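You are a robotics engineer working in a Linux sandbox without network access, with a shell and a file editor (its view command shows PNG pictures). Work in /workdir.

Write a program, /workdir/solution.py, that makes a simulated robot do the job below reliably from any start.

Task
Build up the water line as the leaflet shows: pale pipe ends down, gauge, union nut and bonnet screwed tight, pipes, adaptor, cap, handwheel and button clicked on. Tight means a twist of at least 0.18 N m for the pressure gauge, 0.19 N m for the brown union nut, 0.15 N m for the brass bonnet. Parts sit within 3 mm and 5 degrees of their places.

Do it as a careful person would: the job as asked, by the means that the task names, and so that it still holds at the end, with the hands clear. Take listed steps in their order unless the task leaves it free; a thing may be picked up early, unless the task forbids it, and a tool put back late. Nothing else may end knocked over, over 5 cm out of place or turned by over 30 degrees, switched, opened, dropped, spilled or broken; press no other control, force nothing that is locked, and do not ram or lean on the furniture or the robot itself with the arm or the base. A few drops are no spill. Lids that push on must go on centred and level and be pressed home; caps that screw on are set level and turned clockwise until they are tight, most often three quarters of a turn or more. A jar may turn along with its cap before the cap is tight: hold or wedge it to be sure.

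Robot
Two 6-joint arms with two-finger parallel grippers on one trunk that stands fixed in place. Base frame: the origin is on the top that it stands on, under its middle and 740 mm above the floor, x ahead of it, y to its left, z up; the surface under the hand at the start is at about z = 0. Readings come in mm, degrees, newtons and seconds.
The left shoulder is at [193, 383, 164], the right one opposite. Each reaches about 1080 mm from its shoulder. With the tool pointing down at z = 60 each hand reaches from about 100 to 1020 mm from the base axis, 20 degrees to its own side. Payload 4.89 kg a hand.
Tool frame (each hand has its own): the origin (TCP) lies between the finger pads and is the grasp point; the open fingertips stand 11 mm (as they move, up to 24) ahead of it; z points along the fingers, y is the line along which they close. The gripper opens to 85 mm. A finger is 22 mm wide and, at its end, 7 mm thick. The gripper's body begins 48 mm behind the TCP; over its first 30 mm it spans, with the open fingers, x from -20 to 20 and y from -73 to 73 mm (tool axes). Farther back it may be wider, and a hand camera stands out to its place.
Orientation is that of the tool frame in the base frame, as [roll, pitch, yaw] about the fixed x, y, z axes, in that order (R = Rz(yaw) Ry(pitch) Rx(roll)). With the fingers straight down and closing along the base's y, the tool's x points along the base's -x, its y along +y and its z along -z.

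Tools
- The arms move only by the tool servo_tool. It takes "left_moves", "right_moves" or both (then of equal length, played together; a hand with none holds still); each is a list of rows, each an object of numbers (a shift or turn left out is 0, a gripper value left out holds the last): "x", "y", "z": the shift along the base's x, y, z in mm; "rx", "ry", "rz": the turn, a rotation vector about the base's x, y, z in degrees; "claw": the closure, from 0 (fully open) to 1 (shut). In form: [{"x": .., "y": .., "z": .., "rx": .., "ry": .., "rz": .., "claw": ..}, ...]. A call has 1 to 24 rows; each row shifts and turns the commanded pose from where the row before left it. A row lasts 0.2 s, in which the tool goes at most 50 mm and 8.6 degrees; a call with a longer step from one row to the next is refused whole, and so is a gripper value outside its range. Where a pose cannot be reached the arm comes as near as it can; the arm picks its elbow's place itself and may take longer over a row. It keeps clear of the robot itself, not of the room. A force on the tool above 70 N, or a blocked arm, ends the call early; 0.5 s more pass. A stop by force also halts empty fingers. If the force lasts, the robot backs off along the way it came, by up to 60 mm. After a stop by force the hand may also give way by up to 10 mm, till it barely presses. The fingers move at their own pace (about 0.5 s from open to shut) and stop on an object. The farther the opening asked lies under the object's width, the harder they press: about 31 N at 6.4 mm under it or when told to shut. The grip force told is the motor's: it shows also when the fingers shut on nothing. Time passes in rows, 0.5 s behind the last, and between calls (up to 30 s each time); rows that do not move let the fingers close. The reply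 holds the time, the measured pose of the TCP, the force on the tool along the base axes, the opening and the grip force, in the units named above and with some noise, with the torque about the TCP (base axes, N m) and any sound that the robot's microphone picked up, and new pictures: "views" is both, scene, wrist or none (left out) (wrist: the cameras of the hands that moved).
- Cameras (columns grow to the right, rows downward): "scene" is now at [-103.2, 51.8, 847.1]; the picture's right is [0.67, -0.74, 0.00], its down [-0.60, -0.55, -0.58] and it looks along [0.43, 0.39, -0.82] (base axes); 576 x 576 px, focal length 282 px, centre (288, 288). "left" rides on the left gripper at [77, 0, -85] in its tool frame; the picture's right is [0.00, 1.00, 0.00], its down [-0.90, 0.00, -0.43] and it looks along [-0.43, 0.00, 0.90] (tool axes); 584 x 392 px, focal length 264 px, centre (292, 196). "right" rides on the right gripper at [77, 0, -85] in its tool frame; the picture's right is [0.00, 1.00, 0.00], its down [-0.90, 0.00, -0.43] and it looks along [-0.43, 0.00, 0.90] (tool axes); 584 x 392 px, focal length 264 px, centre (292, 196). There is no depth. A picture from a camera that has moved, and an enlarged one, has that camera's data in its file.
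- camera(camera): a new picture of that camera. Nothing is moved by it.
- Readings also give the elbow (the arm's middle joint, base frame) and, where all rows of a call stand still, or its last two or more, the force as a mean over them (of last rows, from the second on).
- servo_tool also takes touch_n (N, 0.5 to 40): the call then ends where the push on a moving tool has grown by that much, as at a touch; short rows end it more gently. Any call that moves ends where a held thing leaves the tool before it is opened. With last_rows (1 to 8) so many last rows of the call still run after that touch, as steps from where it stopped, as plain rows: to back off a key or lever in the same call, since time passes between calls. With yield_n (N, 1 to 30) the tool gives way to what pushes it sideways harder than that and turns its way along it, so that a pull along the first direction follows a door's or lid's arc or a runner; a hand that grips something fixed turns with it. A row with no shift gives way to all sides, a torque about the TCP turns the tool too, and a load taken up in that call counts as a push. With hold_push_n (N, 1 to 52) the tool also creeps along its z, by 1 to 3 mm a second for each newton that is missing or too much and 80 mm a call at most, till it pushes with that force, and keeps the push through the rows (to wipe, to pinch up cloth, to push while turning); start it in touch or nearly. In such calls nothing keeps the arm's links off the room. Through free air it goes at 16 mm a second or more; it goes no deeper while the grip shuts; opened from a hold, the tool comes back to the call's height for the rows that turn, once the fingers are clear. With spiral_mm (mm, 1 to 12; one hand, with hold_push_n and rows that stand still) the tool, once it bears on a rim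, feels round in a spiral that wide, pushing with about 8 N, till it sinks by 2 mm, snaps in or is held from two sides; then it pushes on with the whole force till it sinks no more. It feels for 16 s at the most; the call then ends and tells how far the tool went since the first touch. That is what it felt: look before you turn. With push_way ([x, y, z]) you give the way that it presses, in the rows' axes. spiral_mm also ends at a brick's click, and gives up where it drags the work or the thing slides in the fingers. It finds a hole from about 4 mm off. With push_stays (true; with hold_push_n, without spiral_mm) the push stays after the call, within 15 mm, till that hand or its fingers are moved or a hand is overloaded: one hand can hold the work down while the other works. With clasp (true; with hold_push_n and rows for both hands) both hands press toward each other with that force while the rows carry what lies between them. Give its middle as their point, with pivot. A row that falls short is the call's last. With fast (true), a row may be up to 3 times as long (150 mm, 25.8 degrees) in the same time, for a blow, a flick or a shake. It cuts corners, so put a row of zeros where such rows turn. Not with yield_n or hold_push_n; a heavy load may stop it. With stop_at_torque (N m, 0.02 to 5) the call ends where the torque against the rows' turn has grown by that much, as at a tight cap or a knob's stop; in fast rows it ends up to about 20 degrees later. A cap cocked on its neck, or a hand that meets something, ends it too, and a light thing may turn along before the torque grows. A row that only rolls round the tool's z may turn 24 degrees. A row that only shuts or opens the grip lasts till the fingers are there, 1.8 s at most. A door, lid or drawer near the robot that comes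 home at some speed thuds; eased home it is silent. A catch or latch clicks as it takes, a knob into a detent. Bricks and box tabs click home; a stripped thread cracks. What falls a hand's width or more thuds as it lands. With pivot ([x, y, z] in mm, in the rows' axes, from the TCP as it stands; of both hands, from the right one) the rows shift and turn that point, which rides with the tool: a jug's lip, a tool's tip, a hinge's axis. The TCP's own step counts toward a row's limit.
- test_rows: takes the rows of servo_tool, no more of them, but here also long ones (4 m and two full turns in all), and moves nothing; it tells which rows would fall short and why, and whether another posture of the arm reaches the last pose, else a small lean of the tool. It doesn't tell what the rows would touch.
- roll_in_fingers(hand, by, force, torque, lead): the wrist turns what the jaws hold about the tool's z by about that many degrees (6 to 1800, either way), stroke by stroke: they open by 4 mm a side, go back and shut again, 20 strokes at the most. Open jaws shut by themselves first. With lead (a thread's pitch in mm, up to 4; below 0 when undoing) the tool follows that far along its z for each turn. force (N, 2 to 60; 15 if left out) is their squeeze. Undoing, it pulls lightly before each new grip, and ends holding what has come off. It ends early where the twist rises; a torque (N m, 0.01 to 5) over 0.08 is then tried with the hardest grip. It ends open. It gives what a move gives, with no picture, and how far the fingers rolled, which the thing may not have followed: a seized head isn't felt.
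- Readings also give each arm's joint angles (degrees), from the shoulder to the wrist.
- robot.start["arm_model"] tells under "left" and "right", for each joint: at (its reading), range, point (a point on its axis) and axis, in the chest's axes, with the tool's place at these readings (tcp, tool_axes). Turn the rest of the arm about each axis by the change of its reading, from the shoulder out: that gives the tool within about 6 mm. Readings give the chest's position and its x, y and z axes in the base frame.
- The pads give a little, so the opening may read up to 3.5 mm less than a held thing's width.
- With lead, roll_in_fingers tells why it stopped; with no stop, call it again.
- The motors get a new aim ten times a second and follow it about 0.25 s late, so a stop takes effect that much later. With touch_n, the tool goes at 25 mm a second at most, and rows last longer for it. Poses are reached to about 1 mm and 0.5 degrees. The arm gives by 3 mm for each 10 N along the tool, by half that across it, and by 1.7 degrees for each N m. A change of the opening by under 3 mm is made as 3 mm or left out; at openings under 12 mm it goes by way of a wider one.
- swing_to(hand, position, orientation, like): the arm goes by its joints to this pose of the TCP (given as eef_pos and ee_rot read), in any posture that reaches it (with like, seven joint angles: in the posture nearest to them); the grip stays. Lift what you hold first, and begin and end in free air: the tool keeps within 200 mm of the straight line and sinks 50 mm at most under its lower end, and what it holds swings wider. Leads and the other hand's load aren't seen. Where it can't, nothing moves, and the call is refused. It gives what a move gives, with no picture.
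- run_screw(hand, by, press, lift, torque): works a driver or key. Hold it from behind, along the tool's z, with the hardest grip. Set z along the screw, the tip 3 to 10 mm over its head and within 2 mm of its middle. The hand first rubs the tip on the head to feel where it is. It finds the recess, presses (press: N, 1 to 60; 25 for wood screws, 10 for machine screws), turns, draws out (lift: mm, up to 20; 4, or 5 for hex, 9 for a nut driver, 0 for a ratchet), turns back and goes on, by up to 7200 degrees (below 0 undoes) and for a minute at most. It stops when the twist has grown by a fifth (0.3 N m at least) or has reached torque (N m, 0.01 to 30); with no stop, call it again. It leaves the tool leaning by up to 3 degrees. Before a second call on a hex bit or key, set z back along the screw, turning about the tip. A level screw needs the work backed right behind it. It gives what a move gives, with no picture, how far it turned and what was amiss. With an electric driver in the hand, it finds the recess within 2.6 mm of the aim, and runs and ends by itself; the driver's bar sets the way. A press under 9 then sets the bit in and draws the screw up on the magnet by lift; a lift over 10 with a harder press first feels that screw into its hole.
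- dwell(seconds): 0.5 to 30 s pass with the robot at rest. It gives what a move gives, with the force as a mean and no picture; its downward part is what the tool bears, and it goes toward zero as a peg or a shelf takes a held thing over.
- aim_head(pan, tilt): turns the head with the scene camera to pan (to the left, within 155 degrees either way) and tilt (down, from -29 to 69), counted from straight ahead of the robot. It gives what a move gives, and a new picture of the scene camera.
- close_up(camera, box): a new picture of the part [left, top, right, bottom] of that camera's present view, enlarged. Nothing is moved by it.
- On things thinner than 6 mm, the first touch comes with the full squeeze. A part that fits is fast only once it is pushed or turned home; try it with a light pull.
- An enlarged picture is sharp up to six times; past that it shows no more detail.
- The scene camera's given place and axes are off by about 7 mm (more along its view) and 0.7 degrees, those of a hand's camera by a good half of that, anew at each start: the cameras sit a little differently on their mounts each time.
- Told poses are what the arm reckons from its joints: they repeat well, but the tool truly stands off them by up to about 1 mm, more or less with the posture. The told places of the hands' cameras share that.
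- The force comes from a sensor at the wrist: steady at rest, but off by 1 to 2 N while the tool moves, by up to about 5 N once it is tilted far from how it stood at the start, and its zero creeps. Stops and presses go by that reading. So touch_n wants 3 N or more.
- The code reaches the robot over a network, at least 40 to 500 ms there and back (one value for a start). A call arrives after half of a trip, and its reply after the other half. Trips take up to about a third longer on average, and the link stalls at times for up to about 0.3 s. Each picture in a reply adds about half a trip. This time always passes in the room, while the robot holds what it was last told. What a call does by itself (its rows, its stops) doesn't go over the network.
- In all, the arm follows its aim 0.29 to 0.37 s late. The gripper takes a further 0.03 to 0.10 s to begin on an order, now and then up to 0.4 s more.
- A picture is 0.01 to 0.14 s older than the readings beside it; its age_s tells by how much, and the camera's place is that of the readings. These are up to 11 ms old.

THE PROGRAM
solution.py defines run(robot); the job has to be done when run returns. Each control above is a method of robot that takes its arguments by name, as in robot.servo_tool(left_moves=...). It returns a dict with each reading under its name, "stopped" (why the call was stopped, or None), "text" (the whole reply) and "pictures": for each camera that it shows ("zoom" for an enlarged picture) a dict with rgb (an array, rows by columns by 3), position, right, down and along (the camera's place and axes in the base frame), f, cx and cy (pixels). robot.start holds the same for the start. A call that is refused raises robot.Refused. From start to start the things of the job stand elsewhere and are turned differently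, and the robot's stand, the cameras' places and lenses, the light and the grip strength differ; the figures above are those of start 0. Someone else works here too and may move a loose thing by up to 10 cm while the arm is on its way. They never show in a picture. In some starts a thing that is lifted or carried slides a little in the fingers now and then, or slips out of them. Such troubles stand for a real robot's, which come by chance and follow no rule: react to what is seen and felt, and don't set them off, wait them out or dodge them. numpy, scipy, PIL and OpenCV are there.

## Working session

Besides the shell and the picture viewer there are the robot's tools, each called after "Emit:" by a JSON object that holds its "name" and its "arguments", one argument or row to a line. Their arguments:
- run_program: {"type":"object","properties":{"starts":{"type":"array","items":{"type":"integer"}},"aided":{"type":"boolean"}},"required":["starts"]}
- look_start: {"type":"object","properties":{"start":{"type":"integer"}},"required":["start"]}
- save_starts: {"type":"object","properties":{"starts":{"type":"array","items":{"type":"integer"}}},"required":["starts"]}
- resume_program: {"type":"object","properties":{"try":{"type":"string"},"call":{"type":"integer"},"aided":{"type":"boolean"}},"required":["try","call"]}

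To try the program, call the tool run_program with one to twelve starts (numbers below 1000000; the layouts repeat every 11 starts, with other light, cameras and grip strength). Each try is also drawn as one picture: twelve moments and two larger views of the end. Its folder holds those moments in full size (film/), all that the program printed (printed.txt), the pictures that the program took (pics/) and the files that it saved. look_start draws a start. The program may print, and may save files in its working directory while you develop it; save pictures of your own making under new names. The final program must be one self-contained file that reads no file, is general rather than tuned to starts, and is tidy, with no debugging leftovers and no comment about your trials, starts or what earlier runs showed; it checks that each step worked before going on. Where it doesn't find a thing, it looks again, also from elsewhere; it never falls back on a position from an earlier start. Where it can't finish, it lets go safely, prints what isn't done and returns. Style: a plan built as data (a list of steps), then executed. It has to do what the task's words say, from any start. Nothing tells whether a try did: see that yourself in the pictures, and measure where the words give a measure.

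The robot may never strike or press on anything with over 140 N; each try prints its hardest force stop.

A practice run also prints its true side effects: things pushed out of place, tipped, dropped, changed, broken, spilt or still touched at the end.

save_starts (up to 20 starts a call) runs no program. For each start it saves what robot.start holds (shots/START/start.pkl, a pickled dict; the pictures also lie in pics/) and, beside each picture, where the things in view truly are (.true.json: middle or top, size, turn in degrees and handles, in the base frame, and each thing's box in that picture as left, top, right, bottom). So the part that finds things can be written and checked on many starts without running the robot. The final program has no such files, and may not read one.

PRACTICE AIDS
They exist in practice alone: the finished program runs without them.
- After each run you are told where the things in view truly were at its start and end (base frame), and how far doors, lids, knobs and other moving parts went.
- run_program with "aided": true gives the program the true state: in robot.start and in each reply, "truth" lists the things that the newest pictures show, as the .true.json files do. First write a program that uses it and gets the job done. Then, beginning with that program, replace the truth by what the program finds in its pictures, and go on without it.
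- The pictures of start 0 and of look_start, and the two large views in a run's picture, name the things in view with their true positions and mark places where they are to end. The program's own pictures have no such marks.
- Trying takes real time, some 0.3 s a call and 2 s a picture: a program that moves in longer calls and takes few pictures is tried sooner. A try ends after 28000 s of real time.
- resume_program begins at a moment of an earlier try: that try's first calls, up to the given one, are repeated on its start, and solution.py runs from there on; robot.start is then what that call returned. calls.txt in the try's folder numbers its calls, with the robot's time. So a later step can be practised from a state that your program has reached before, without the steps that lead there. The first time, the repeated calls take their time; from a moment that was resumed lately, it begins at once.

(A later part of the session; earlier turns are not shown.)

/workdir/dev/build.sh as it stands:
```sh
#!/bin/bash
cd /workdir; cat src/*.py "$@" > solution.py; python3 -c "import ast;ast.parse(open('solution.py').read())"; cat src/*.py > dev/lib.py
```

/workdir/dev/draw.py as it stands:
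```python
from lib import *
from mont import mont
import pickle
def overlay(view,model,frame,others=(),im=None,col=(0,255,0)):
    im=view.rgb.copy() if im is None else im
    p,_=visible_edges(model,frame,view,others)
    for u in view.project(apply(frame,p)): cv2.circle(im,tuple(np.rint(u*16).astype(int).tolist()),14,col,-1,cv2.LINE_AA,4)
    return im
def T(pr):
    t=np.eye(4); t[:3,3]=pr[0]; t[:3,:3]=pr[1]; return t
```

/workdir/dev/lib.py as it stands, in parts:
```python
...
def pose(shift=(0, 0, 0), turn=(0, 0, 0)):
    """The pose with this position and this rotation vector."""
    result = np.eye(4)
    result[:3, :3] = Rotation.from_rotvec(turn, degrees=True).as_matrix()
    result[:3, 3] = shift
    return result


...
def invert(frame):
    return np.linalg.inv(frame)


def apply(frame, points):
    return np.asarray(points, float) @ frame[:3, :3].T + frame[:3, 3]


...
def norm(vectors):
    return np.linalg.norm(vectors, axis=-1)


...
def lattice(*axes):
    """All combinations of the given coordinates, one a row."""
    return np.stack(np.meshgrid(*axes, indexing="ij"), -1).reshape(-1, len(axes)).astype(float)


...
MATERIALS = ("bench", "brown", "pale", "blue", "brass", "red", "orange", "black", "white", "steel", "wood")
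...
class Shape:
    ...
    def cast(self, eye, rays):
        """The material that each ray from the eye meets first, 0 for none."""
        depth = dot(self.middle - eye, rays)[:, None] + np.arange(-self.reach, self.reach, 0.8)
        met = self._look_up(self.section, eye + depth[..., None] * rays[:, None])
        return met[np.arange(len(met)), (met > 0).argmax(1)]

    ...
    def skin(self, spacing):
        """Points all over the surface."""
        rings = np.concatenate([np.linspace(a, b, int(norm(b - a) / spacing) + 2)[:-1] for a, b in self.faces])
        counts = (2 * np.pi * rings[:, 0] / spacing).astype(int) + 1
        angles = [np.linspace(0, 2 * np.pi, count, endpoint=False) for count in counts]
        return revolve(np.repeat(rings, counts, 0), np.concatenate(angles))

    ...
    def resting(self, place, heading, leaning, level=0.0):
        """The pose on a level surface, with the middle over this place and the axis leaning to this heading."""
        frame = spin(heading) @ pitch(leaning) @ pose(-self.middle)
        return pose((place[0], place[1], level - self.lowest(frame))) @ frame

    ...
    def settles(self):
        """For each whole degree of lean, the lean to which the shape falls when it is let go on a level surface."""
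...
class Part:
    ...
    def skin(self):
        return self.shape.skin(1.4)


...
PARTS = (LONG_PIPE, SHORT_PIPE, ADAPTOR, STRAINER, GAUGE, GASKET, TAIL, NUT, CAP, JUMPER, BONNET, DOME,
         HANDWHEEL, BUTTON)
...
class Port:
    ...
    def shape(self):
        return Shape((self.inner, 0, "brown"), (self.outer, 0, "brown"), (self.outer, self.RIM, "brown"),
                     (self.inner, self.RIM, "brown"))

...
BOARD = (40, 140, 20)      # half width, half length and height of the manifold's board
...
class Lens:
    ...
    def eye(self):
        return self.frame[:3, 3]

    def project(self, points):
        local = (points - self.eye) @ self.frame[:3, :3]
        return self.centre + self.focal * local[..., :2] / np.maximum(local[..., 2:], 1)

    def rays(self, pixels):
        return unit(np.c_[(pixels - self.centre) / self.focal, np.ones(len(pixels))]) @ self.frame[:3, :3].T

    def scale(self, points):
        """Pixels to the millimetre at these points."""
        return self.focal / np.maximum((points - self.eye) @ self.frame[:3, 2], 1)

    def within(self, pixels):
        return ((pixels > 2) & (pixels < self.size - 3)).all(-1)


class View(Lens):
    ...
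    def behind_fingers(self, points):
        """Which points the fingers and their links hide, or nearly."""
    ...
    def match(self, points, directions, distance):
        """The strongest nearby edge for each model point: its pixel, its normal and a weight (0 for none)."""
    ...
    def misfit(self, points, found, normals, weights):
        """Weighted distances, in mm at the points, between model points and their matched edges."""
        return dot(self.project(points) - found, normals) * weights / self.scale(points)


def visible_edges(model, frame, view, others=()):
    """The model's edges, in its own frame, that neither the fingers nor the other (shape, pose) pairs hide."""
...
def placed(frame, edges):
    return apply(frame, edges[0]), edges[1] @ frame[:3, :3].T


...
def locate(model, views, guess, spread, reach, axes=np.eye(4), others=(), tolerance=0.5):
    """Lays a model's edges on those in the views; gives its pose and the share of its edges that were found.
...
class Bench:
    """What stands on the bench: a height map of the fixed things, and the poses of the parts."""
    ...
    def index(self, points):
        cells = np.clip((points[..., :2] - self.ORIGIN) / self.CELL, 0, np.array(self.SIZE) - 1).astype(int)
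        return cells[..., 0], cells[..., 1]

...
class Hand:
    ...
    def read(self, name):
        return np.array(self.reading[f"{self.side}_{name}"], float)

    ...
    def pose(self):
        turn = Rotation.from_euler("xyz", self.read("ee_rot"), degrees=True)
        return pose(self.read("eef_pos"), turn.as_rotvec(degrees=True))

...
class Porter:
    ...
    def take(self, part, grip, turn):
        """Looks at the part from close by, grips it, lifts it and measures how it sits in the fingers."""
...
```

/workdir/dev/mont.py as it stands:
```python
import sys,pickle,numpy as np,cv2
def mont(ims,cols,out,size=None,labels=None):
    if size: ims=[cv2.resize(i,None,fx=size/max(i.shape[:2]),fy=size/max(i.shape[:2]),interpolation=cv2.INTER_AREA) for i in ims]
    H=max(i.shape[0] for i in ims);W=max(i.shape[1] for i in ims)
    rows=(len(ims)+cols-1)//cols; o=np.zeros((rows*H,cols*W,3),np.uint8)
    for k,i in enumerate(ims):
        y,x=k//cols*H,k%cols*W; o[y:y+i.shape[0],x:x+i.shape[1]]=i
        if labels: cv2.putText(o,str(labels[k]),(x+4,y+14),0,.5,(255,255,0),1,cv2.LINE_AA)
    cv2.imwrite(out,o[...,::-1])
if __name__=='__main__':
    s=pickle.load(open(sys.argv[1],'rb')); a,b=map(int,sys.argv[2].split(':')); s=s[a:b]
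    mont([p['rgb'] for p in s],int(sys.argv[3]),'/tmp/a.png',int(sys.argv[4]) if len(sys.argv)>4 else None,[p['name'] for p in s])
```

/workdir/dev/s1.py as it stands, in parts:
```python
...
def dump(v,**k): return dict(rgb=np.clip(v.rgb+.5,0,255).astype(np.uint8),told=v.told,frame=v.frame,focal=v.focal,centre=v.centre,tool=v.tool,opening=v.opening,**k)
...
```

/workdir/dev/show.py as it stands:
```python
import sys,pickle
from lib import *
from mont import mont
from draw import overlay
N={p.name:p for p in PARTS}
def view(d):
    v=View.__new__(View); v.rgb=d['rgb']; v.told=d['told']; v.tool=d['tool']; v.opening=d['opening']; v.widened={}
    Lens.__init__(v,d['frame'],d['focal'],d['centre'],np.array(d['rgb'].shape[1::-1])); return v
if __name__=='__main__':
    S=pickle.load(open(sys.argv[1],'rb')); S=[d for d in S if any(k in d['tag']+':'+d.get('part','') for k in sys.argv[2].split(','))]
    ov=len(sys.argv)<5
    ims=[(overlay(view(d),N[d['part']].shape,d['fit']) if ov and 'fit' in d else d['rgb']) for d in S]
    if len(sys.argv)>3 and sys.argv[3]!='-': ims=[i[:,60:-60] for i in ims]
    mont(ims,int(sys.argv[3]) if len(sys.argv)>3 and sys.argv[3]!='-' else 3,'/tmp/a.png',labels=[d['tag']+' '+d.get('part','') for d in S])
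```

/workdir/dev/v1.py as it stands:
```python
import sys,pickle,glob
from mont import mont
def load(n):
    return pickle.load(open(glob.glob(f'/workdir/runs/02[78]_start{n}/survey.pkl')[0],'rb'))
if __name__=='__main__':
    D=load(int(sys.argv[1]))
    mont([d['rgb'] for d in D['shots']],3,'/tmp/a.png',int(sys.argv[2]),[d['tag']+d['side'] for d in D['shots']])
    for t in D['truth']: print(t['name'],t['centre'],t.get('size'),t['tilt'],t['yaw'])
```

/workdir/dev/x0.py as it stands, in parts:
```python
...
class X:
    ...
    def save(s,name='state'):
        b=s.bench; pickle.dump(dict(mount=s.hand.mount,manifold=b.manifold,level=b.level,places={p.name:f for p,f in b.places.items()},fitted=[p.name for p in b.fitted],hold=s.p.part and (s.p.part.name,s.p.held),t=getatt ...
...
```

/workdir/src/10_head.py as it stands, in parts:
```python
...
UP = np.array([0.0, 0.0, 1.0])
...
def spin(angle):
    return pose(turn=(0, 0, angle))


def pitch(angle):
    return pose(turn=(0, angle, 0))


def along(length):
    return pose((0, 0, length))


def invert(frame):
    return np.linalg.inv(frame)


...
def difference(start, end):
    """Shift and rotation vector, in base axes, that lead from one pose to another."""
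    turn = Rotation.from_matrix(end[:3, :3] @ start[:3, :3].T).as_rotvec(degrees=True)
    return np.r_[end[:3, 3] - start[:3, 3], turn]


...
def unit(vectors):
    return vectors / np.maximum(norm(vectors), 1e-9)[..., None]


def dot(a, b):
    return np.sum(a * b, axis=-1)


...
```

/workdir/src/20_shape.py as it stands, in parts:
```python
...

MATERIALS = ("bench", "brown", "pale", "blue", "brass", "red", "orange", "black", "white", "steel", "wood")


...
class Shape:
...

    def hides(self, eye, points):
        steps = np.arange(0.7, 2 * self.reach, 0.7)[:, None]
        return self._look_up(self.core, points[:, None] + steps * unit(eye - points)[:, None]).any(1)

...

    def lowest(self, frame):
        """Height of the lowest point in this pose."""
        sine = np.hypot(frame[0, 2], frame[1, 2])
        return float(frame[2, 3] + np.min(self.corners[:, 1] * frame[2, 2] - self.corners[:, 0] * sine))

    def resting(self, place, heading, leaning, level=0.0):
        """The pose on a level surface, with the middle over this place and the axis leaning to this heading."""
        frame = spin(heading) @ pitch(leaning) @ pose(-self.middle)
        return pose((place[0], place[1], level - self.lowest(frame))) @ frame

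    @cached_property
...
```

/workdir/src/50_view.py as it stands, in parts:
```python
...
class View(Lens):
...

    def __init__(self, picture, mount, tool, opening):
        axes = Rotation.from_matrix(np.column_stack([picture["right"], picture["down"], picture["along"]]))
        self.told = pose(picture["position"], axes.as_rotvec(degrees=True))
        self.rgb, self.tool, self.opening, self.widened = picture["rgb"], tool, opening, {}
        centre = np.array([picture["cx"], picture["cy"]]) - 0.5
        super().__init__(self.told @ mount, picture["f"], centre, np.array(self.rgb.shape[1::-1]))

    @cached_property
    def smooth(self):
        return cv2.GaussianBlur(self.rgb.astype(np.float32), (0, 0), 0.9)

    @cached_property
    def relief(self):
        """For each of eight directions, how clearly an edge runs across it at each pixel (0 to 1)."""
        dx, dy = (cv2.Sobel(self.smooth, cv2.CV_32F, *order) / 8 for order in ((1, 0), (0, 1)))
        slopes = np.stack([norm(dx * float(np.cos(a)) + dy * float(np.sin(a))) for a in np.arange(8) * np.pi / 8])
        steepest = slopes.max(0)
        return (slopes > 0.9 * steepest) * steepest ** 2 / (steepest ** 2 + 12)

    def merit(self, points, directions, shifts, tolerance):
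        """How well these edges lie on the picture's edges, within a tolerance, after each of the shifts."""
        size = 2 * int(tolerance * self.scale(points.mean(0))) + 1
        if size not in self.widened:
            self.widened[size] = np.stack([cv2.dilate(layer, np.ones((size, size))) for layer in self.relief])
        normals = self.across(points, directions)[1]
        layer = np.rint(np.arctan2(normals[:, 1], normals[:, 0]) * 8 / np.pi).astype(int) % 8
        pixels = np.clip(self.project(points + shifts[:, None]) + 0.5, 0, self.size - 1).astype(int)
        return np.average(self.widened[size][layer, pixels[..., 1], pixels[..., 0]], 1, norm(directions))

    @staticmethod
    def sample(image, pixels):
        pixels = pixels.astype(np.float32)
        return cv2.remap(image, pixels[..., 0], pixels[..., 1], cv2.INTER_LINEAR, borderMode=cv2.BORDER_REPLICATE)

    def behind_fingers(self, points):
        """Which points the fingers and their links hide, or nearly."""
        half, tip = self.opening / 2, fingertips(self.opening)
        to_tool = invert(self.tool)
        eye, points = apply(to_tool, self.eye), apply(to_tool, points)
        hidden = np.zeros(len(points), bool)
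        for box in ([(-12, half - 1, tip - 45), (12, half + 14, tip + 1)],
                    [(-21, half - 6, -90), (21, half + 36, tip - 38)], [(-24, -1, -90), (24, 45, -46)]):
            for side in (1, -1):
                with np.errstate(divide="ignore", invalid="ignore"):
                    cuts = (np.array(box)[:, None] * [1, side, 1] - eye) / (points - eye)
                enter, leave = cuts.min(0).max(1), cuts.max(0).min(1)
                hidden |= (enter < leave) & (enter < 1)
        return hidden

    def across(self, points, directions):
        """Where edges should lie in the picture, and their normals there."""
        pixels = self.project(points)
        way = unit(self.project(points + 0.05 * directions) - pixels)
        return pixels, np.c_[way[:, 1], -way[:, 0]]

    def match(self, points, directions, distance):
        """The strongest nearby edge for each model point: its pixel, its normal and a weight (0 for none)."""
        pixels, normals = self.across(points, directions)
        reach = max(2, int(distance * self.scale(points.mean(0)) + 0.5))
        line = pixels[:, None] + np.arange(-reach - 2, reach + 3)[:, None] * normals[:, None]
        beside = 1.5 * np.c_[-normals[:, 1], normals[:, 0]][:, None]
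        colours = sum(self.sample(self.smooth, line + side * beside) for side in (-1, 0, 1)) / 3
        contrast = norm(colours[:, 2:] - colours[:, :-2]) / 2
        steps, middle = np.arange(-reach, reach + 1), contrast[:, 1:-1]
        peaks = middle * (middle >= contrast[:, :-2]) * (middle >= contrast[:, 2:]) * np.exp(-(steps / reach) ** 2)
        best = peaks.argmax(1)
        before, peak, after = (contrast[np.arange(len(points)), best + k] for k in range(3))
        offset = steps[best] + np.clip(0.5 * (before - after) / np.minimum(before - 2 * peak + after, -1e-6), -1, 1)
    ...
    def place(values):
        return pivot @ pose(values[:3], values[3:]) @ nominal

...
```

View /tmp/a.png

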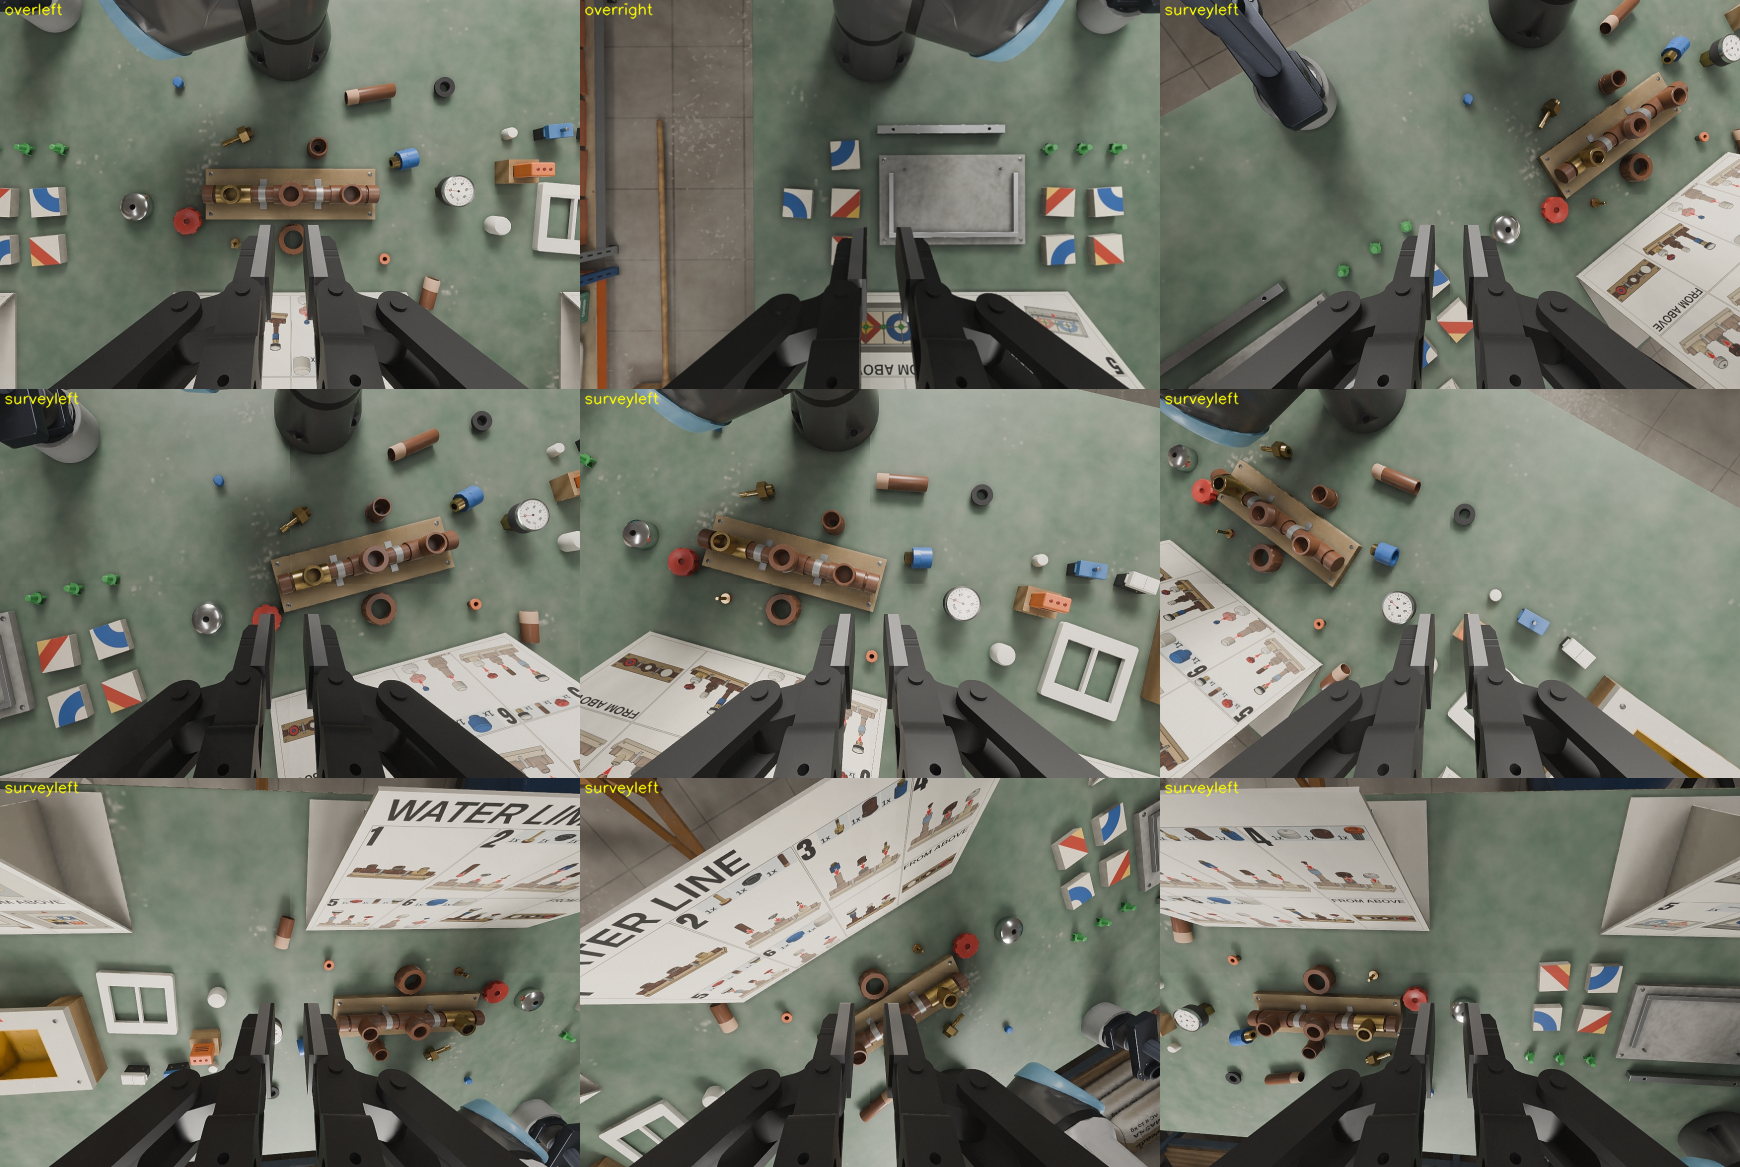

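```bash
cd /workdir/dev && ./build.sh && cat > v2.py <<'E'
# offline: calibrate survey panoramas on port rims (manifold from a manual guess), fit parts, store
from show import *
from v1 import load
np.set_printoptions(suppress=True,precision=2)
out={}
for n in range(11):
    D=load(n); S=D['shots']; side=S[-1]['side']; V=[view(d) for d in S if d['side']==side]
    T={t['name']:t for t in D['truth']}
    # guess: search rims in first view
    ym=np.mean([T[p.name]['centre'][1] for p in PARTS if p.name in T])
    best=None
    class M:
        middle,reach=np.array([0,0,70.]),110
        def edges(s,eye):
            E=[p.edges(eye-[0,p.offset,0]) for p in PORTS]
            return np.concatenate([e[0]+[0,p.offset,0] for e,p in zip(E,PORTS)]),np.concatenate([e[1] for e in E])
    v=V[0]
    c=[]
    for dx in (290,340):
      for dy in range(-150,151,50):
        f,s=locate(M(),[v],pose((dx,ym+dy,0)),[90,90,0,0,0,3],[28,28,0,0,0,0],tolerance=1.5); c.append((s,f))
    s,m0=max(c,key=lambda a:a[0])
    x=np.zeros(10); st={}
    def put(x):
        for v in V: v.frame=v.told@pose(x[:3],x[3:6])
        st['m']=m0@pose(x[6:9],(0,0,x[9]))
    for search,dist in [(12,2),(4,1.5),(0,1.5),(0,1),(0,1)]:
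        put(x); Ms=[]
        for v in V:
            pts,d=visible_edges(M(),st['m'],v)
            if len(pts)<60: continue
            F=locate(M(),[v],st['m'],[20,20,.1,0,0,0],[search,search,0,0,0,0],v.frame,tolerance=.8)[0] if search else st['m']
            Ms.append((v,pts,v.match(*placed(F,(pts,d)),dist)))
        def res(x):
            put(x); return np.r_[np.concatenate([v.misfit(apply(st['m'],pts),*m) for v,pts,m in Ms]),x[:3]/3,x[3:6]/.4,x[8]/1]
        r=least_squares(res,x,loss='soft_l1',f_scale=dist/3); x=r.x
    put(x)
    print(n,side,round(s,2),st['m'][:3,3],np.degrees(st['m'][1,0]).round(1),x[:6],np.median(abs(r.fun)).round(2),[p.name for p in PARTS if p.name not in T])
    places={}
    for p in PARTS:
        if p.name not in T: continue
        t=T[p.name]; k=t['tilt']>20; c=[]
        vs=sorted(V,key=lambda v:norm(v.project(np.array(t['centre']))-[584,250]))[:4]
        for hd in (range(0,360,30) if k else [0]):
            f=p.shape.resting(t['centre'][:2],hd,p.shape.settles[int(t['tilt'])])
            c.append(locate(p.shape,vs[:3],f,[3,3,0,0,0,20*k],[2,2,0,0,0,15*k],tolerance=1))
        places[p.name]=max(c,key=lambda a:a[1])
    print('   ',[round(a[1],2) for a in places.values()])
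    out[n]=dict(mount=pose(x[:3],x[3:6]),manifold=st['m'],places={k:a[0] for k,a in places.items()},side=side)
pickle.dump(out,open('gt.pkl','wb'))
E
time python3 v2.py
```

```text
0 left 0.63 [290.14 374.44  -2.02] 0.1 [ 0.77 -4.22  2.04  0.09  0.22 -0.07] 0.24 []
    [0.56, 0.55, 0.47, 0.37, 0.3, 0.54, 0.41, 0.38, 0.38, 0.4, 0.33, 0.28, 0.36, 0.35]
1 right 0.81 [ 340.86 -274.76    0.27] 0.1 [-0.15  1.33 -2.44 -0.31 -0.16 -0.18] 0.18 []
    [0.63, 0.57, 0.57, 0.64, 0.46, 0.65, 0.52, 0.62, 0.64, 0.39, 0.35, 0.38, 0.37, 0.44]
2 left 0.32 [340.79 325.57   1.27] 0.0 [-1.82 -5.59 -9.01 -0.27  0.08 -0.18] 0.19 []
    [0.41, 0.45, 0.55, 0.49, 0.43, 0.41, 0.41, 0.5, 0.63, 0.38, 0.29, 0.43, 0.32, 0.38]
3 left 0.73 [339.43 425.06   0.01] 0.2 [-0.63 -1.2   0.67 -0.22  0.28 -0.19] 0.16 []
    [0.73, 0.65, 0.59, 0.62, 0.56, 0.66, 0.56, 0.66, 0.72, 0.3, 0.39, 0.58, 0.55, 0.61]
4 left 0.69 [341.26 424.38   1.14] -0.0 [ 1.73  1.26  1.07 -0.09  0.06  0.03] 0.16 []
    [0.62, 0.6, 0.47, 0.46, 0.48, 0.59, 0.47, 0.4, 0.42, 0.38, 0.36, 0.33, 0.42, 0.29]
5 left 0.64 [340.05 424.12   0.07] 0.0 [-2.26  1.9   0.77  0.09 -0.23 -0.05] 0.23 []
    [0.64, 0.56, 0.51, 0.47, 0.4, 0.5, 0.47, 0.47, 0.6, 0.38, 0.39, 0.47, 0.38, 0.41]
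6 left 0.37 [341.28 326.18  -0.07] 0.1 [-1.79 -0.69 -4.83 -0.02  0.3   0.22] 0.22 []
    [0.61, 0.62, 0.58, 0.52, 0.52, 0.6, 0.55, 0.52, 0.74, 0.45, 0.29, 0.32, 0.47, 0.51]
7 left 0.42 [338.63 425.03  -0.16] 0.1 [-2.13  2.88  6.84  0.08  0.23  0.35] 0.17 []
    [0.62, 0.77, 0.58, 0.61, 0.54, 0.66, 0.6, 0.65, 0.73, 0.31, 0.38, 0.51, 0.6, 0.39]
8 right 0.71 [ 340.17 -275.2     0.84] 0.1 [ 4.22 -0.54 -2.98 -0.02 -0.19 -0.07] 0.17 []
    [0.73, 0.59, 0.45, 0.65, 0.47, 0.5, 0.53, 0.49, 0.67, 0.49, 0.52, 0.44, 0.39, 0.48]
9 left 0.62 [340.17 425.38   0.57] 0.1 [ 2.73 -1.26  1.71 -0.28 -0.17  0.08] 0.22 []
    [0.59, 0.54, 0.57, 0.57, 0.35, 0.59, 0.54, 0.57, 0.53, 0.47, 0.33, 0.37, 0.42, 0.53]
10 right 0.78 [ 289.97 -325.41    0.2 ] 0.1 [-4.37  0.29  0.8   0.06  0.   -0.59] 0.15 []
    [0.6, 0.51, 0.62, 0.68, 0.3, 0.58, 0.59, 0.62, 0.6, 0.37, 0.35, 0.52, 0.51, 0.39]
real	2m29.731s
user	2m28.483s
sys	0m1.092s
```

```bash
cd /workdir/dev && cat > v3.py <<'E'
from show import *
from v1 import load
np.set_printoptions(suppress=True,precision=2)
G=pickle.load(open('gt.pkl','rb'))
def views(n,cal=True):
    D=load(n); g=G[n]; V=[view(d) for d in D['shots'] if d['side']==g['side']]
    if cal:
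        for v in V: v.frame=v.told@g['mount']
    return V,g,D
def feat(c):
    l=np.log(c+4.); return np.stack([l[...,0]-l[...,1],l[...,2]-l[...,1],l.mean(-1)],-1)
if __name__=='__main__':
  R=[]
  for n in range(11):
    V,g,D=views(n); refs=[]
    for k,v in enumerate(V):
        pts=apply(g['manifold'],lattice(np.arange(-200,160,6),np.arange(-400,400,6),[0])); px=v.project(pts)
        ok=v.within(px)&~v.behind_fingers(pts); F=feat(v.smooth)
        f=F[px[ok,1].round().astype(int),px[ok,0].round().astype(int)]; ref=np.median(f,0); refs.append(ref)
        # bench truth: far from everything in truth
        far=np.ones(len(pts),bool); sh=pts+(v.eye-pts)*np.linspace(0,70,6)[:,None,None]/v.eye[2]
        for t in D['truth']: far&=(norm(sh[...,:2]-t['centre'][:2])>(max(t['size'])*.6+8 if t['name']!='leaflet' else 0)).all(0)
        L=apply(invert(g['manifold']),sh); far&=~((abs(L[...,0])<46)&(abs(L[...,1])<146)).any(0)
        far&=(norm(sh[...,:2]-[60,420*np.sign(g['manifold'][1,3])])>150).all(0)&(abs(L[0,:,1])<330)
        f=F[px[ok&far,1].round().astype(int),px[ok&far,0].round().astype(int)]-ref
        R.append(np.c_[f,np.full((len(f),4),[0,-1,n,k])])
        for j,p in enumerate(PARTS):
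            fr=g['places'][p.name]; c=apply(fr,p.shape.middle); u=v.project(c); r=int(p.shape.reach*v.scale(c)*1.4)+2
            if not v.within(u) or v.behind_fingers(apply(fr,p.shape.skin(8))).any(): continue
            s=apply(fr,p.shape.skin(8)); s=apply(invert(g['manifold']),s+(v.eye-s)*np.linspace(0,60,6)[:,None,None]/v.eye[2])
            if ((abs(s[...,0])<20)&(abs(s[...,1])<140)).any(): continue
            px2=lattice(np.arange(-r,r+1),np.arange(-r,r+1))+u.round()
            m=p.shape.cast(apply(invert(fr),v.eye),v.rays(px2)@fr[:3,:3]).reshape(2*r+1,-1)
            same=(ndimage.minimum_filter(m,3)==ndimage.maximum_filter(m,3)).ravel()&(m.ravel()>0)&v.within(px2)
            f=F[px2[same,1].astype(int),px2[same,0].astype(int)]-ref
            R.append(np.c_[f,m.ravel()[same],np.full((len(f),3),[j,n,k])])
        w=apply(g['manifold'],lattice([-35,-31,31,35],np.arange(-125,126,3),[20])); w=w[np.sign(w[:,0]-g['manifold'][0,3])==np.sign(v.eye[0]-g['manifold'][0,3])]
        px=v.project(w); ok=v.within(px)&~v.behind_fingers(w); f=F[px[ok,1].round().astype(int),px[ok,0].round().astype(int)]-ref
        R.append(np.c_[f,np.full((len(f),4),[10,-1,n,k])])
    print(n,np.mean(refs,0),np.std(refs,0))
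  np.save('col.npy',np.concatenate(R))
E
python3 v3.py; python3 -c "import matplotlib; print('mpl')"
cat > v4.py <<'E'
from lib import *
from mont import mont
np.set_printoptions(suppress=True,precision=2)
R=np.load('col.npy'); ims=[]; lab=[]
for m,name in enumerate(MATERIALS):
    f=R[R[:,3]==m]
    print(name,len(f),np.percentile(f[:,:3],[5,50,95],axis=0).T.round(2).tolist())
    a=np.histogram2d(f[:,1],f[:,0],[140,140],[[-1.2,1.0],[-.9,1.3]])[0]; b=np.histogram2d(f[:,2],f[:,0],[140,140],[[-2.2,1.2],[-.9,1.3]])[0]
    im=np.vstack([a[::-1],b[::-1]]); im=(np.log1p(im)/np.log1p(im.max())*255).astype(np.uint8); im=cv2.applyColorMap(cv2.resize(im,None,fx=1.4,fy=1.4),cv2.COLORMAP_INFERNO)[...,::-1].copy()
    im[:,80]=90; im[89]=90; im[196]=255; im[196+69]=90; im[:,0]=255
    ims.append(im); lab.append(name)
mont(ims,6,'/tmp/a.png',labels=lab)
E
python3 v4.py
```

```text
0 [ 0.   -0.17  4.84] [0.01 0.01 0.04]
1 [-0.06 -0.16  4.77] [0.   0.01 0.05]
2 [-0.01 -0.23  4.79] [0.01 0.01 0.03]
3 [-0.07 -0.14  4.75] [0.   0.   0.04]
4 [-0.06 -0.15  4.65] [0.   0.   0.04]
5 [-0.06 -0.13  4.97] [0.   0.01 0.02]
6 [-0.01 -0.16  4.75] [0.   0.   0.04]
7 [-0.12 -0.12  4.67] [0.   0.01 0.04]
8 [ 0.02 -0.24  4.51] [0.01 0.   0.08]
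9 [-0.03 -0.14  4.9 ] [0.01 0.   0.03]
10 [-0.08 -0.11  4.7 ] [0.01 0.   0.05]
bench 194893 [[-0.05, -0.01, 0.04], [-0.04, 0.0, 0.05], [-0.31, 0.03, 0.21]]
brown 410220 [[0.2, 0.43, 0.52], [-0.25, -0.14, 0.04], [-1.38, -0.44, 0.09]]
pale 55425 [[0.14, 0.23, 0.3], [-0.12, 0.01, 0.08], [-0.2, 0.32, 0.59]]
blue 93609 [[-0.64, -0.36, -0.02], [0.2, 0.47, 0.57], [-0.83, -0.09, 0.33]]
brass 109918 [[0.08, 0.23, 0.37], [-0.57, -0.35, 0.06], [-1.2, -0.48, 0.4]]
red 133778 [[0.09, 0.84, 1.13], [-0.18, -0.02, 0.08], [-0.87, -0.14, 0.18]]
orange 13834 [[0.34, 0.51, 0.68], [-0.39, -0.12, 0.0], [-0.41, 0.2, 0.38]]
black 75543 [[0.05, 0.09, 0.13], [0.01, 0.1, 0.14], [-1.38, -0.7, -0.33]]
white 188413 [[0.04, 0.08, 0.12], [0.05, 0.12, 0.17], [-0.12, 0.53, 0.76]]
steel 178208 [[-0.06, 0.08, 0.15], [-0.06, 0.08, 0.15], [-0.73, -0.08, 0.6]]
wood 13715 [[0.2, 0.25, 0.29], [-0.23, -0.15, -0.08], [-0.37, -0.04, 0.2]]Traceback (most recent call last):
  File "<string>", line 1, in <module>
    import matplotlib; print('mpl')
    ^^^^^^^^^^^^^^^^^
ModuleNotFoundError: No module named 'matplotlib'
```

View /tmp/a.png

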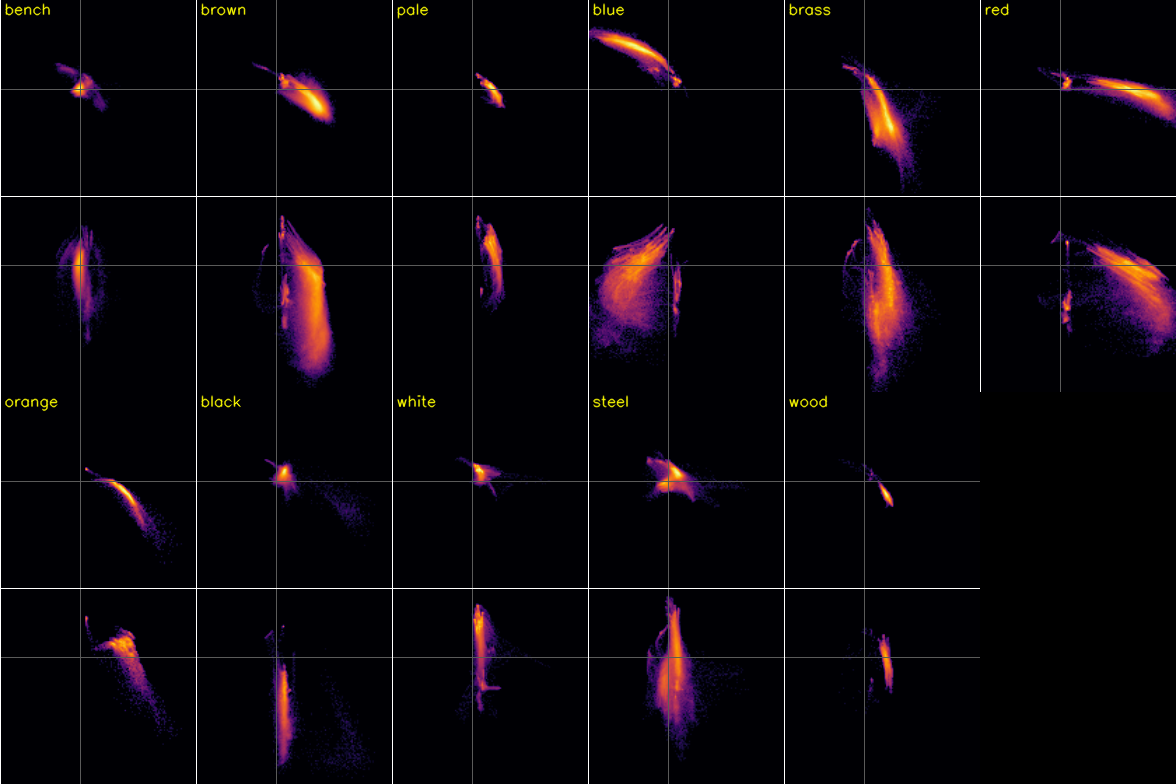

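```bash
cd /workdir
python3 - <<'E'
import re
p='src/20_shape.py'; s=open(p).read()
s=s.replace('''MATERIALS = ("bench", "brown", "pale", "blue", "brass", "red", "orange", "black", "white", "steel", "wood")
''','''# How each material differs from the bench in log(red / green), log(blue / green) and log(brightness): mean, spread
COLOURS = {
    "bench": ((0.00, 0.00, 0.00), (0.03, 0.03, 0.25)),
    "brown": ((0.43, -0.15, -0.50), (0.07, 0.06, 0.50)),
    "pale": ((0.23, 0.00, 0.30), (0.05, 0.05, 0.25)),
    "blue": ((-0.38, 0.46, -0.10), (0.17, 0.09, 0.40)),
    "brass": ((0.23, -0.36, -0.45), (0.07, 0.16, 0.55)),
    "red": ((0.85, -0.02, -0.15), (0.20, 0.07, 0.35)),
    "orange": ((0.52, -0.13, 0.18), (0.10, 0.10, 0.20)),
    "black": ((0.09, 0.10, -0.75), (0.03, 0.04, 0.30)),
    "white": ((0.08, 0.12, 0.55), (0.03, 0.035, 0.18)),
    "steel": ((0.08, 0.08, -0.05), (0.045, 0.055, 0.45)),
    "wood": ((0.25, -0.15, -0.05), (0.035, 0.045, 0.22)),
}
MATERIALS = list(COLOURS)
''')
s=s.replace('''    def hides(self, eye, points):
''','''    @cached_property
    def looks(self):
        """A lattice across the line of sight, and the material at its points for each ten degrees off the axis.

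        The bench (0) is expected in a band about the outline; -1 marks the points that tell nothing.
        """
        fine, half = self.reach / 18, self.reach + 6
        sides = np.arange(-int(half / fine), int(half / fine) + 1) * fine
        across, patterns = lattice(sides, sides), []
        for angle in range(0, 181, 10):
            frame = pose(self.middle) @ pitch(angle)
            eye = apply(frame, [0, 0, 350])
            met = self.cast(eye, unit(apply(frame, np.c_[across, np.zeros(len(across))]) - eye)).reshape(len(sides), -1)
            gap = ndimage.distance_transform_edt(met == 0) * fine
            patterns.append(np.where((gap == 0) | ((gap > 1.8) & (gap < 6.5)), met.astype(int), -1).ravel())
        kept = (lattice(*[np.arange(len(sides))] * 2) @ [1, 2]) % 5 == 0
        kept &= (np.array(patterns) >= 0).any(0)
        return across[kept].astype(np.float32), np.array(patterns)[:, kept]

    def hides(self, eye, points):
''')
s=s.replace('''    def lowest(self, frame):
        """Height of the lowest point in this pose."""
        sine = np.hypot(frame[0, 2], frame[1, 2])
        return float(frame[2, 3] + np.min(self.corners[:, 1] * frame[2, 2] - self.corners[:, 0] * sine))

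    def resting(self, place, heading, leaning, level=0.0):
        """The pose on a level surface, with the middle over this place and the axis leaning to this heading."""
        frame = spin(heading) @ pitch(leaning) @ pose(-self.middle)
        return pose((place[0], place[1], level - self.lowest(frame))) @ frame
''','''    def resting(self, leaning):
        """The pose on a level surface through the origin, with the middle over it and the axis leaning toward x."""
        frame = pitch(leaning) @ pose(-self.middle)
        lowest = frame[2, 3] + np.min(self.corners[:, 1] * frame[2, 2] - self.corners[:, 0] * abs(frame[0, 2]))
        return along(-lowest) @ frame
''')
open(p,'w').write(s)

p='src/10_head.py'; s=open(p).read()
s=s.replace('''def invert(frame):''','''def sites(rows):
    """The upright poses for rows of x, y, z and heading."""
    rows = np.asarray(rows, float)
    frames = np.tile(np.eye(4), (len(rows), 1, 1))
    frames[:, :3, :3] = Rotation.from_rotvec(rows[:, 3:] * UP, degrees=True).as_matrix()
    frames[:, :3, 3] = rows[:, :3]
    return frames


def invert(frame):''')
open(p,'w').write(s)

p='src/50_view.py'; s=open(p).read()
s=s.replace('''    @cached_property
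    def relief(self):''','''    @cached_property
    def colours(self):
        red, green, blue = np.moveaxis(np.log(self.smooth + 4), -1, 0)
        return np.stack([red - green, blue - green, (red + green + blue) / 3], -1)

    def find_tone(self, points):
        """The middling hue at these points."""
        pixels = self.project(points)
        seen = self.within(pixels) & ~self.behind_fingers(points)
        return np.median(self.sample(self.colours, pixels[seen][:, None])[:, 0, :2], 0)

    def paint(self, tone):
        """Works out how well each pixel fits each material (0 to 255), given the bench's hue."""
        colours = self.colours[::3, ::3].reshape(-1, 3)
        off = norm(colours[:, :2] - tone)
        colours = self.colours - np.median(colours[off <= max(0.05, np.percentile(off, 5))], 0)
        costs = np.stack([4 * np.log1p(norm((colours - np.float32(mean)) / np.float32(spread)) ** 2 / 5)
                          + np.float32(np.log(spread).sum()) for mean, spread in COLOURS.values()])
        coarse = lattice(*[np.arange(0, side, 4) for side in self.size[::-1]])[:, ::-1]
        rays = self.rays(coarse)
        open_way = ~self.behind_fingers(self.eye + 300 * rays) & (rays[:, 2] < -0.3)
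        open_way = cv2.resize(open_way.reshape(-1, self.size[0] // 4).astype(np.uint8), self.size.tolist())
        self.known = open_way > 0
        self.fits = (255 * np.exp(0.5 * (costs.min(0) - np.minimum(costs, costs.min(0) + 20))
                                  - np.maximum(costs.min(0), 0)) * open_way).astype(np.uint8)
        self.fits[:, [0, -1]] = self.fits[..., [0, -1]] = 0

    def fit_at(self, pixels, materials):
        column, row = (np.clip(pixels[..., k] + 0.5, 0, self.size[k] - 1).astype(np.int32) for k in (0, 1))
        return self.fits.ravel().take((materials * self.size[1] + row) * self.size[0] + column) / np.float32(255)

    def likeness(self, shape, frames):
        """How well the picture's colours agree with a shape on the bench, in each of these poses (0 to 1)."""
        middles, axes = frames[:, :3] @ np.r_[shape.middle, 1], frames[:, :3, 2]
        sight = unit(self.eye - middles)
        second = unit(np.cross(axes, sight) + 1e-6)
        centres = self.project(middles)
        basis = np.stack([self.project(middles + way) - centres for way in (np.cross(second, sight), second)], 1)
        across, patterns = shape.looks
        materials = patterns[np.rint(np.degrees(np.arccos(np.clip(dot(axes, sight), -1, 1))) / 10).astype(int)]
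        fits = self.fit_at(np.float32(centres[:, None]) + across @ np.float32(basis), np.maximum(materials, 0))
        return np.mean(fits, 1, where=materials > 0) * (0.1 + 0.9 * np.mean(fits, 1, where=materials == 0))

    def project_plane(self, image, height):
        """An image of this view as it falls on the bench's cells at some height."""
        optics = np.array([[self.focal, 0, self.centre[0]], [0, self.focal, self.centre[1]], [0, 0, 1]])
        corner = np.r_[Bench.ORIGIN + Bench.CELL / 2, height] - self.eye
        cells = np.column_stack([[0, Bench.CELL, 0], [Bench.CELL, 0, 0], corner])
        return cv2.warpPerspective(image, optics @ self.frame[:3, :3].T @ cells, Bench.SIZE[::-1],
                                   flags=cv2.WARP_INVERSE_MAP | cv2.INTER_NEAREST)

    @cached_property
    def relief(self):''')
open(p,'w').write(s)
E
cat > src/62_chart.py <<'E'
# ---------------------------------------------------------------- charting the bench

def climb(rate, row, step):
    """The best site near a row of x, y, z and heading, with its rating."""
    for share in (1, 0.6, 0.3):
        rows = row + lattice([-1, 0, 1], [-1, 0, 1], [0], [-1, 0, 1] if step[3] else [0]) * step * share
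        ratings = rate(sites(rows))
        row = rows[ratings.argmax()]
    return float(ratings.max()), row


def find_manifold(view):
    """The manifold's likeliest pose in a view, by the colours of its board, its run and its valve: (rating, pose)."""
    sides, lengthwise = np.array([-1, 1]), np.linspace(-125, 125, 9)
    marks = [("wood", lattice(30 * sides, lengthwise, [BOARD[2]])),
             ("brown", lattice([-4, 4], [-22, 0, 22, 72, 95, 118], [48])),
             ("brass", lattice([-6, 0, 6], [-112, -95, -78], [48])),
             ("bench", np.r_[lattice(56 * sides, lengthwise, [0]), lattice([-25, 25], 156 * sides, [0])])]

    def rate(frames):
        return np.prod([0.05 + view.fit_at(view.project(points @ frames[:, :3, :3].swapaxes(1, 2)
                                                        + frames[:, None, :3, 3]), MATERIALS.index(name)).mean(1)
                        for name, points in marks], 0)

    rows = lattice(np.arange(150, 650, 12), view.eye[1] + np.arange(-480, 480, 12), [0], np.arange(0, 360, 12))
    likely = rows[np.argsort(-rate(sites(rows)))[:8]]
    rating, row = max((climb(rate, row, np.array([6, 6, 0, 5])) for row in likely), key=lambda end: end[0])
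    return rating, sites([row])[0]


def disc_kernel(radius):
    return cv2.getStructuringElement(cv2.MORPH_ELLIPSE, (2 * int(radius / Bench.CELL) + 1,) * 2)


class Chart:
    """Reads from views of the bench where the parts rest and how tall all else is."""

    LEVELS = (3, 7, 12, 18, 25, 33, 42, 52, 64, 78, 94, 112, 134, 160, 190, 230, Bench.TALLEST)

    def __init__(self, bench, views):
        self.bench, self.views = bench, views
        bare = [cv2.erode((view.fits[0] == 255).astype(np.uint8), np.ones((3, 3))) for view in views]
        self.solid = [np.all([view.project_plane(mask, bench.level + level) == 0 for view, mask in zip(views, bare)], 0)
                      for level in self.LEVELS]

    def others(self, known):
        """The heights of what rises from the cells that no view shows bare, the known cells left out."""
        grown = cv2.morphologyEx((self.solid[0] & ~known).astype(np.uint8), cv2.MORPH_OPEN, disc_kernel(2))
        heights = grown.astype(np.int16) * self.LEVELS[1]
        for solid, below, level, above in zip(self.solid[1:], self.LEVELS, self.LEVELS[1:], self.LEVELS[2:] + self.LEVELS[-1:]):
            grown = cv2.dilate(grown, disc_kernel(2 + 0.3 * (level - below))) * (solid & ~known)
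            heights[grown > 0] = above
        return heights

    def rate(self, shape, frames):
        """A shape's likeness in the views that show it best."""
        ratings = np.sort([view.likeness(shape, frames) for view in self.views], 0)
        return ratings[-3:].mean(0)

    def candidates(self, part, spots):
        """Some poses of a part that the views suggest, apart from each other: (rating, pose)."""
        shape, found = part.shape, []
        materials = np.unique(shape.materials)
        hints = [np.max([view.fit_at(view.project(spots + 8 * UP), material) for material in materials], 0) for view in self.views]
        spots = spots[np.sort(hints, 0)[-3:].mean(0) > 0.3]
        for rest in shape.rests:
            resting, turn = shape.resting(rest), 30 * (0 < rest < 180)
            headings = np.arange(0, 360, turn or 360)
            rows = np.c_[np.repeat(spots, len(headings), 0), np.tile(headings, len(spots))]
            ratings = self.rate(shape, sites(rows) @ resting)
            for _ in range(3):
                row = rows[ratings.argmax()]
                ratings[norm(rows[:, :2] - row[:2]) < shape.reach] = -1
                rating, row = climb(lambda frames: self.rate(shape, frames @ resting), row, np.array([2.5, 2.5, 0, 0.4 * turn]))
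                found.append((rating, sites([row])[0] @ resting))
        return sorted(found, key=lambda candidate: -candidate[0])
E
cd dev && ./build.sh && cat > v5.py <<'E'
from v3 import *
import time
def painted(n,cal=True):
    V,g,D=views(n,cal); tone=V[0].find_tone(V[0].eye*[1,1,0]+lattice(np.arange(-180,150,8),np.arange(-300,300,8),[0]))
    for v in V: v.paint(tone)
    return V,g,D
if __name__=='__main__':
  for n in range(11):
    D=load(n); o=[]; t=time.time()
    for d in D['shots'][:2]:
        v=view(d); v.paint(v.find_tone(v.eye*[1,1,0]+lattice(np.arange(-180,150,8),np.arange(-300,300,8),[0])))
        r,f=find_manifold(v); o.append((round(r,3),difference(G[n]['manifold'],f)[[0,1,5]].round(1)))
    print(n,o,round(time.time()-t,1))
E
python3 v5.py
```

```text
0 [(1.097, array([ 6.3, -4.4, -0.1])), (0.01, array([  158.1, -1145.6,    92.4]))] 1.8
1 [(0.021, array([-58.9, 340.5,  -0.1])), (0.83, array([-1.3, -7. , -3.1]))] 1.7
2 [(0.993, array([ 3.6,  0.6, -0. ])), (0.048, array([   66.6, -1117.3,   -90.5]))] 1.6
3 [(0.887, array([-5.2, -9.2, -0.2])), (0.024, array([   30.8, -1181.3,   -89.2]))] 1.6
4 [(0.904, array([-1.7,  7.3, -3. ])), (0.013, array([   34.9, -1313.6,    89.5]))] 1.6
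5 [(0.809, array([ 5.5, -3.5, -0. ])), (0.026, array([    6.1, -1181.9,   -89. ]))] 1.6
6 [(1.008, array([-3.5, -2.5,  1.4])), (0.019, array([   57.1, -1109.7,    93.9]))] 1.6
7 [(0.907, array([-2. , 10.3, -3.1])), (0.016, array([   21.4, -1190.8,    90.9]))] 1.6
8 [(0.037, array([-58.2, 346.6, 174.4])), (0.776, array([ -0.6, -11.1,   2.9]))] 1.6
9 [(0.823, array([-0.6,  6.7, -3.1])), (0.04, array([    6. , -1190.4,    90.9]))] 1.7
10 [(0.046, array([ -12.2,  348.7, -169.6])), (0.986, array([-2. , -1.3, -1.6]))] 1.9
```

```bash
cd /workdir/dev && cat > v6.py <<'E'
from v5 import *
for n in map(int,sys.argv[1].split(',')):
    V,g,D=painted(n); b=Bench(); b.manifold=g['manifold']; b.level=g['manifold'][2,3]; t=time.time()
    C=Chart(b,V); t1=time.time()-t
    H=C.others(np.zeros(b.SIZE,bool))
    L=apply(invert(b.manifold),np.dstack([b.cells,np.zeros(b.SIZE)]))
    m=C.solid[0]&(abs(L[...,1])<560)&(b.cells[...,0]>-20)&(b.cells[...,0]<720)&~((abs(L[...,0])<40)&(abs(L[...,1])<140))
    m&=ndimage.distance_transform_edt(~C.solid[0])+0<1; m&=ndimage.distance_transform_edt(C.solid[0])<40
    sp=b.cells[::2,::2][m[::2,::2]]; sp=np.c_[sp,np.full(len(sp),b.level)]
    o=[]
    for p in PARTS:
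        cs=C.candidates(p,sp); gt=g['places'][p.name]
        def right(f): return norm(apply(f,p.shape.middle)-apply(gt,p.shape.middle))<6 and f[:3,2]@gt[:3,2]>.9
        def same(f): return norm(apply(f,p.shape.middle)-apply(gt,p.shape.middle))<16
        r=max([c for c,f in cs if right(f)],default=0); s=max([c for c,f in cs if same(f) and not right(f)],default=0); w=max([c for c,f in cs if not same(f)],default=0)
        o.append(f'{p.name.split()[-1][:4]} {100*r:.0f}/{100*s:.0f}/{100*w:.0f}')
    print(n,len(sp),round(t1,1),round(time.time()-t,1),' '.join(o),flush=True)
E
(python3 v6.py 0,1,2,3,4,5 > /tmp/o1 & python3 v6.py 6,7,8,9,10 > /tmp/o2; wait; cat /tmp/o1 /tmp/o2)
```

```text
6 10786 0.3 48.6 pipe 83/0/52 pipe 91/0/77 adap 91/62/64 wash 78/63/56 gaug 74/0/42 gask 97/90/47 tail 90/79/61 nut 91/89/76 cap 90/93/66 jump 63/0/50 bonn 0/67/71 dome 65/65/53 hand 86/89/46 butt 100/99/54
7 12196 0.2 54.4 pipe 77/0/50 pipe 86/0/75 adap 97/67/46 wash 78/66/59 gaug 87/0/46 gask 94/88/45 tail 94/89/58 nut 93/89/71 cap 77/76/58 jump 80/42/50 bonn 90/43/79 dome 62/63/64 hand 81/81/63 butt 100/100/55
8 11823 0.2 48.5 pipe 72/0/48 pipe 58/0/74 adap 89/52/42 wash 80/67/55 gaug 85/0/54 gask 94/81/66 tail 73/71/59 nut 64/60/59 cap 88/89/75 jump 85/44/56 bonn 0/69/81 dome 0/0/76 hand 90/89/54 butt 100/100/49
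9 10856 0.3 46.1 pipe 72/0/48 pipe 80/0/71 adap 94/58/42 wash 70/66/56 gaug 73/0/44 gask 91/83/54 tail 83/78/52 nut 0/41/67 cap 77/77/62 jump 46/0/52 bonn 78/0/68 dome 74/73/61 hand 86/85/31 butt 100/100/53
10 12644 0.3 50.0 pipe 75/0/52 pipe 87/0/76 adap 87/53/43 wash 79/62/51 gaug 51/0/43 gask 98/88/47 tail 92/81/59 nut 0/73/67 cap 67/69/59 jump 87/41/48 bonn 85/0/71 dome 71/73/51 hand 89/86/65 butt 100/100/42
```

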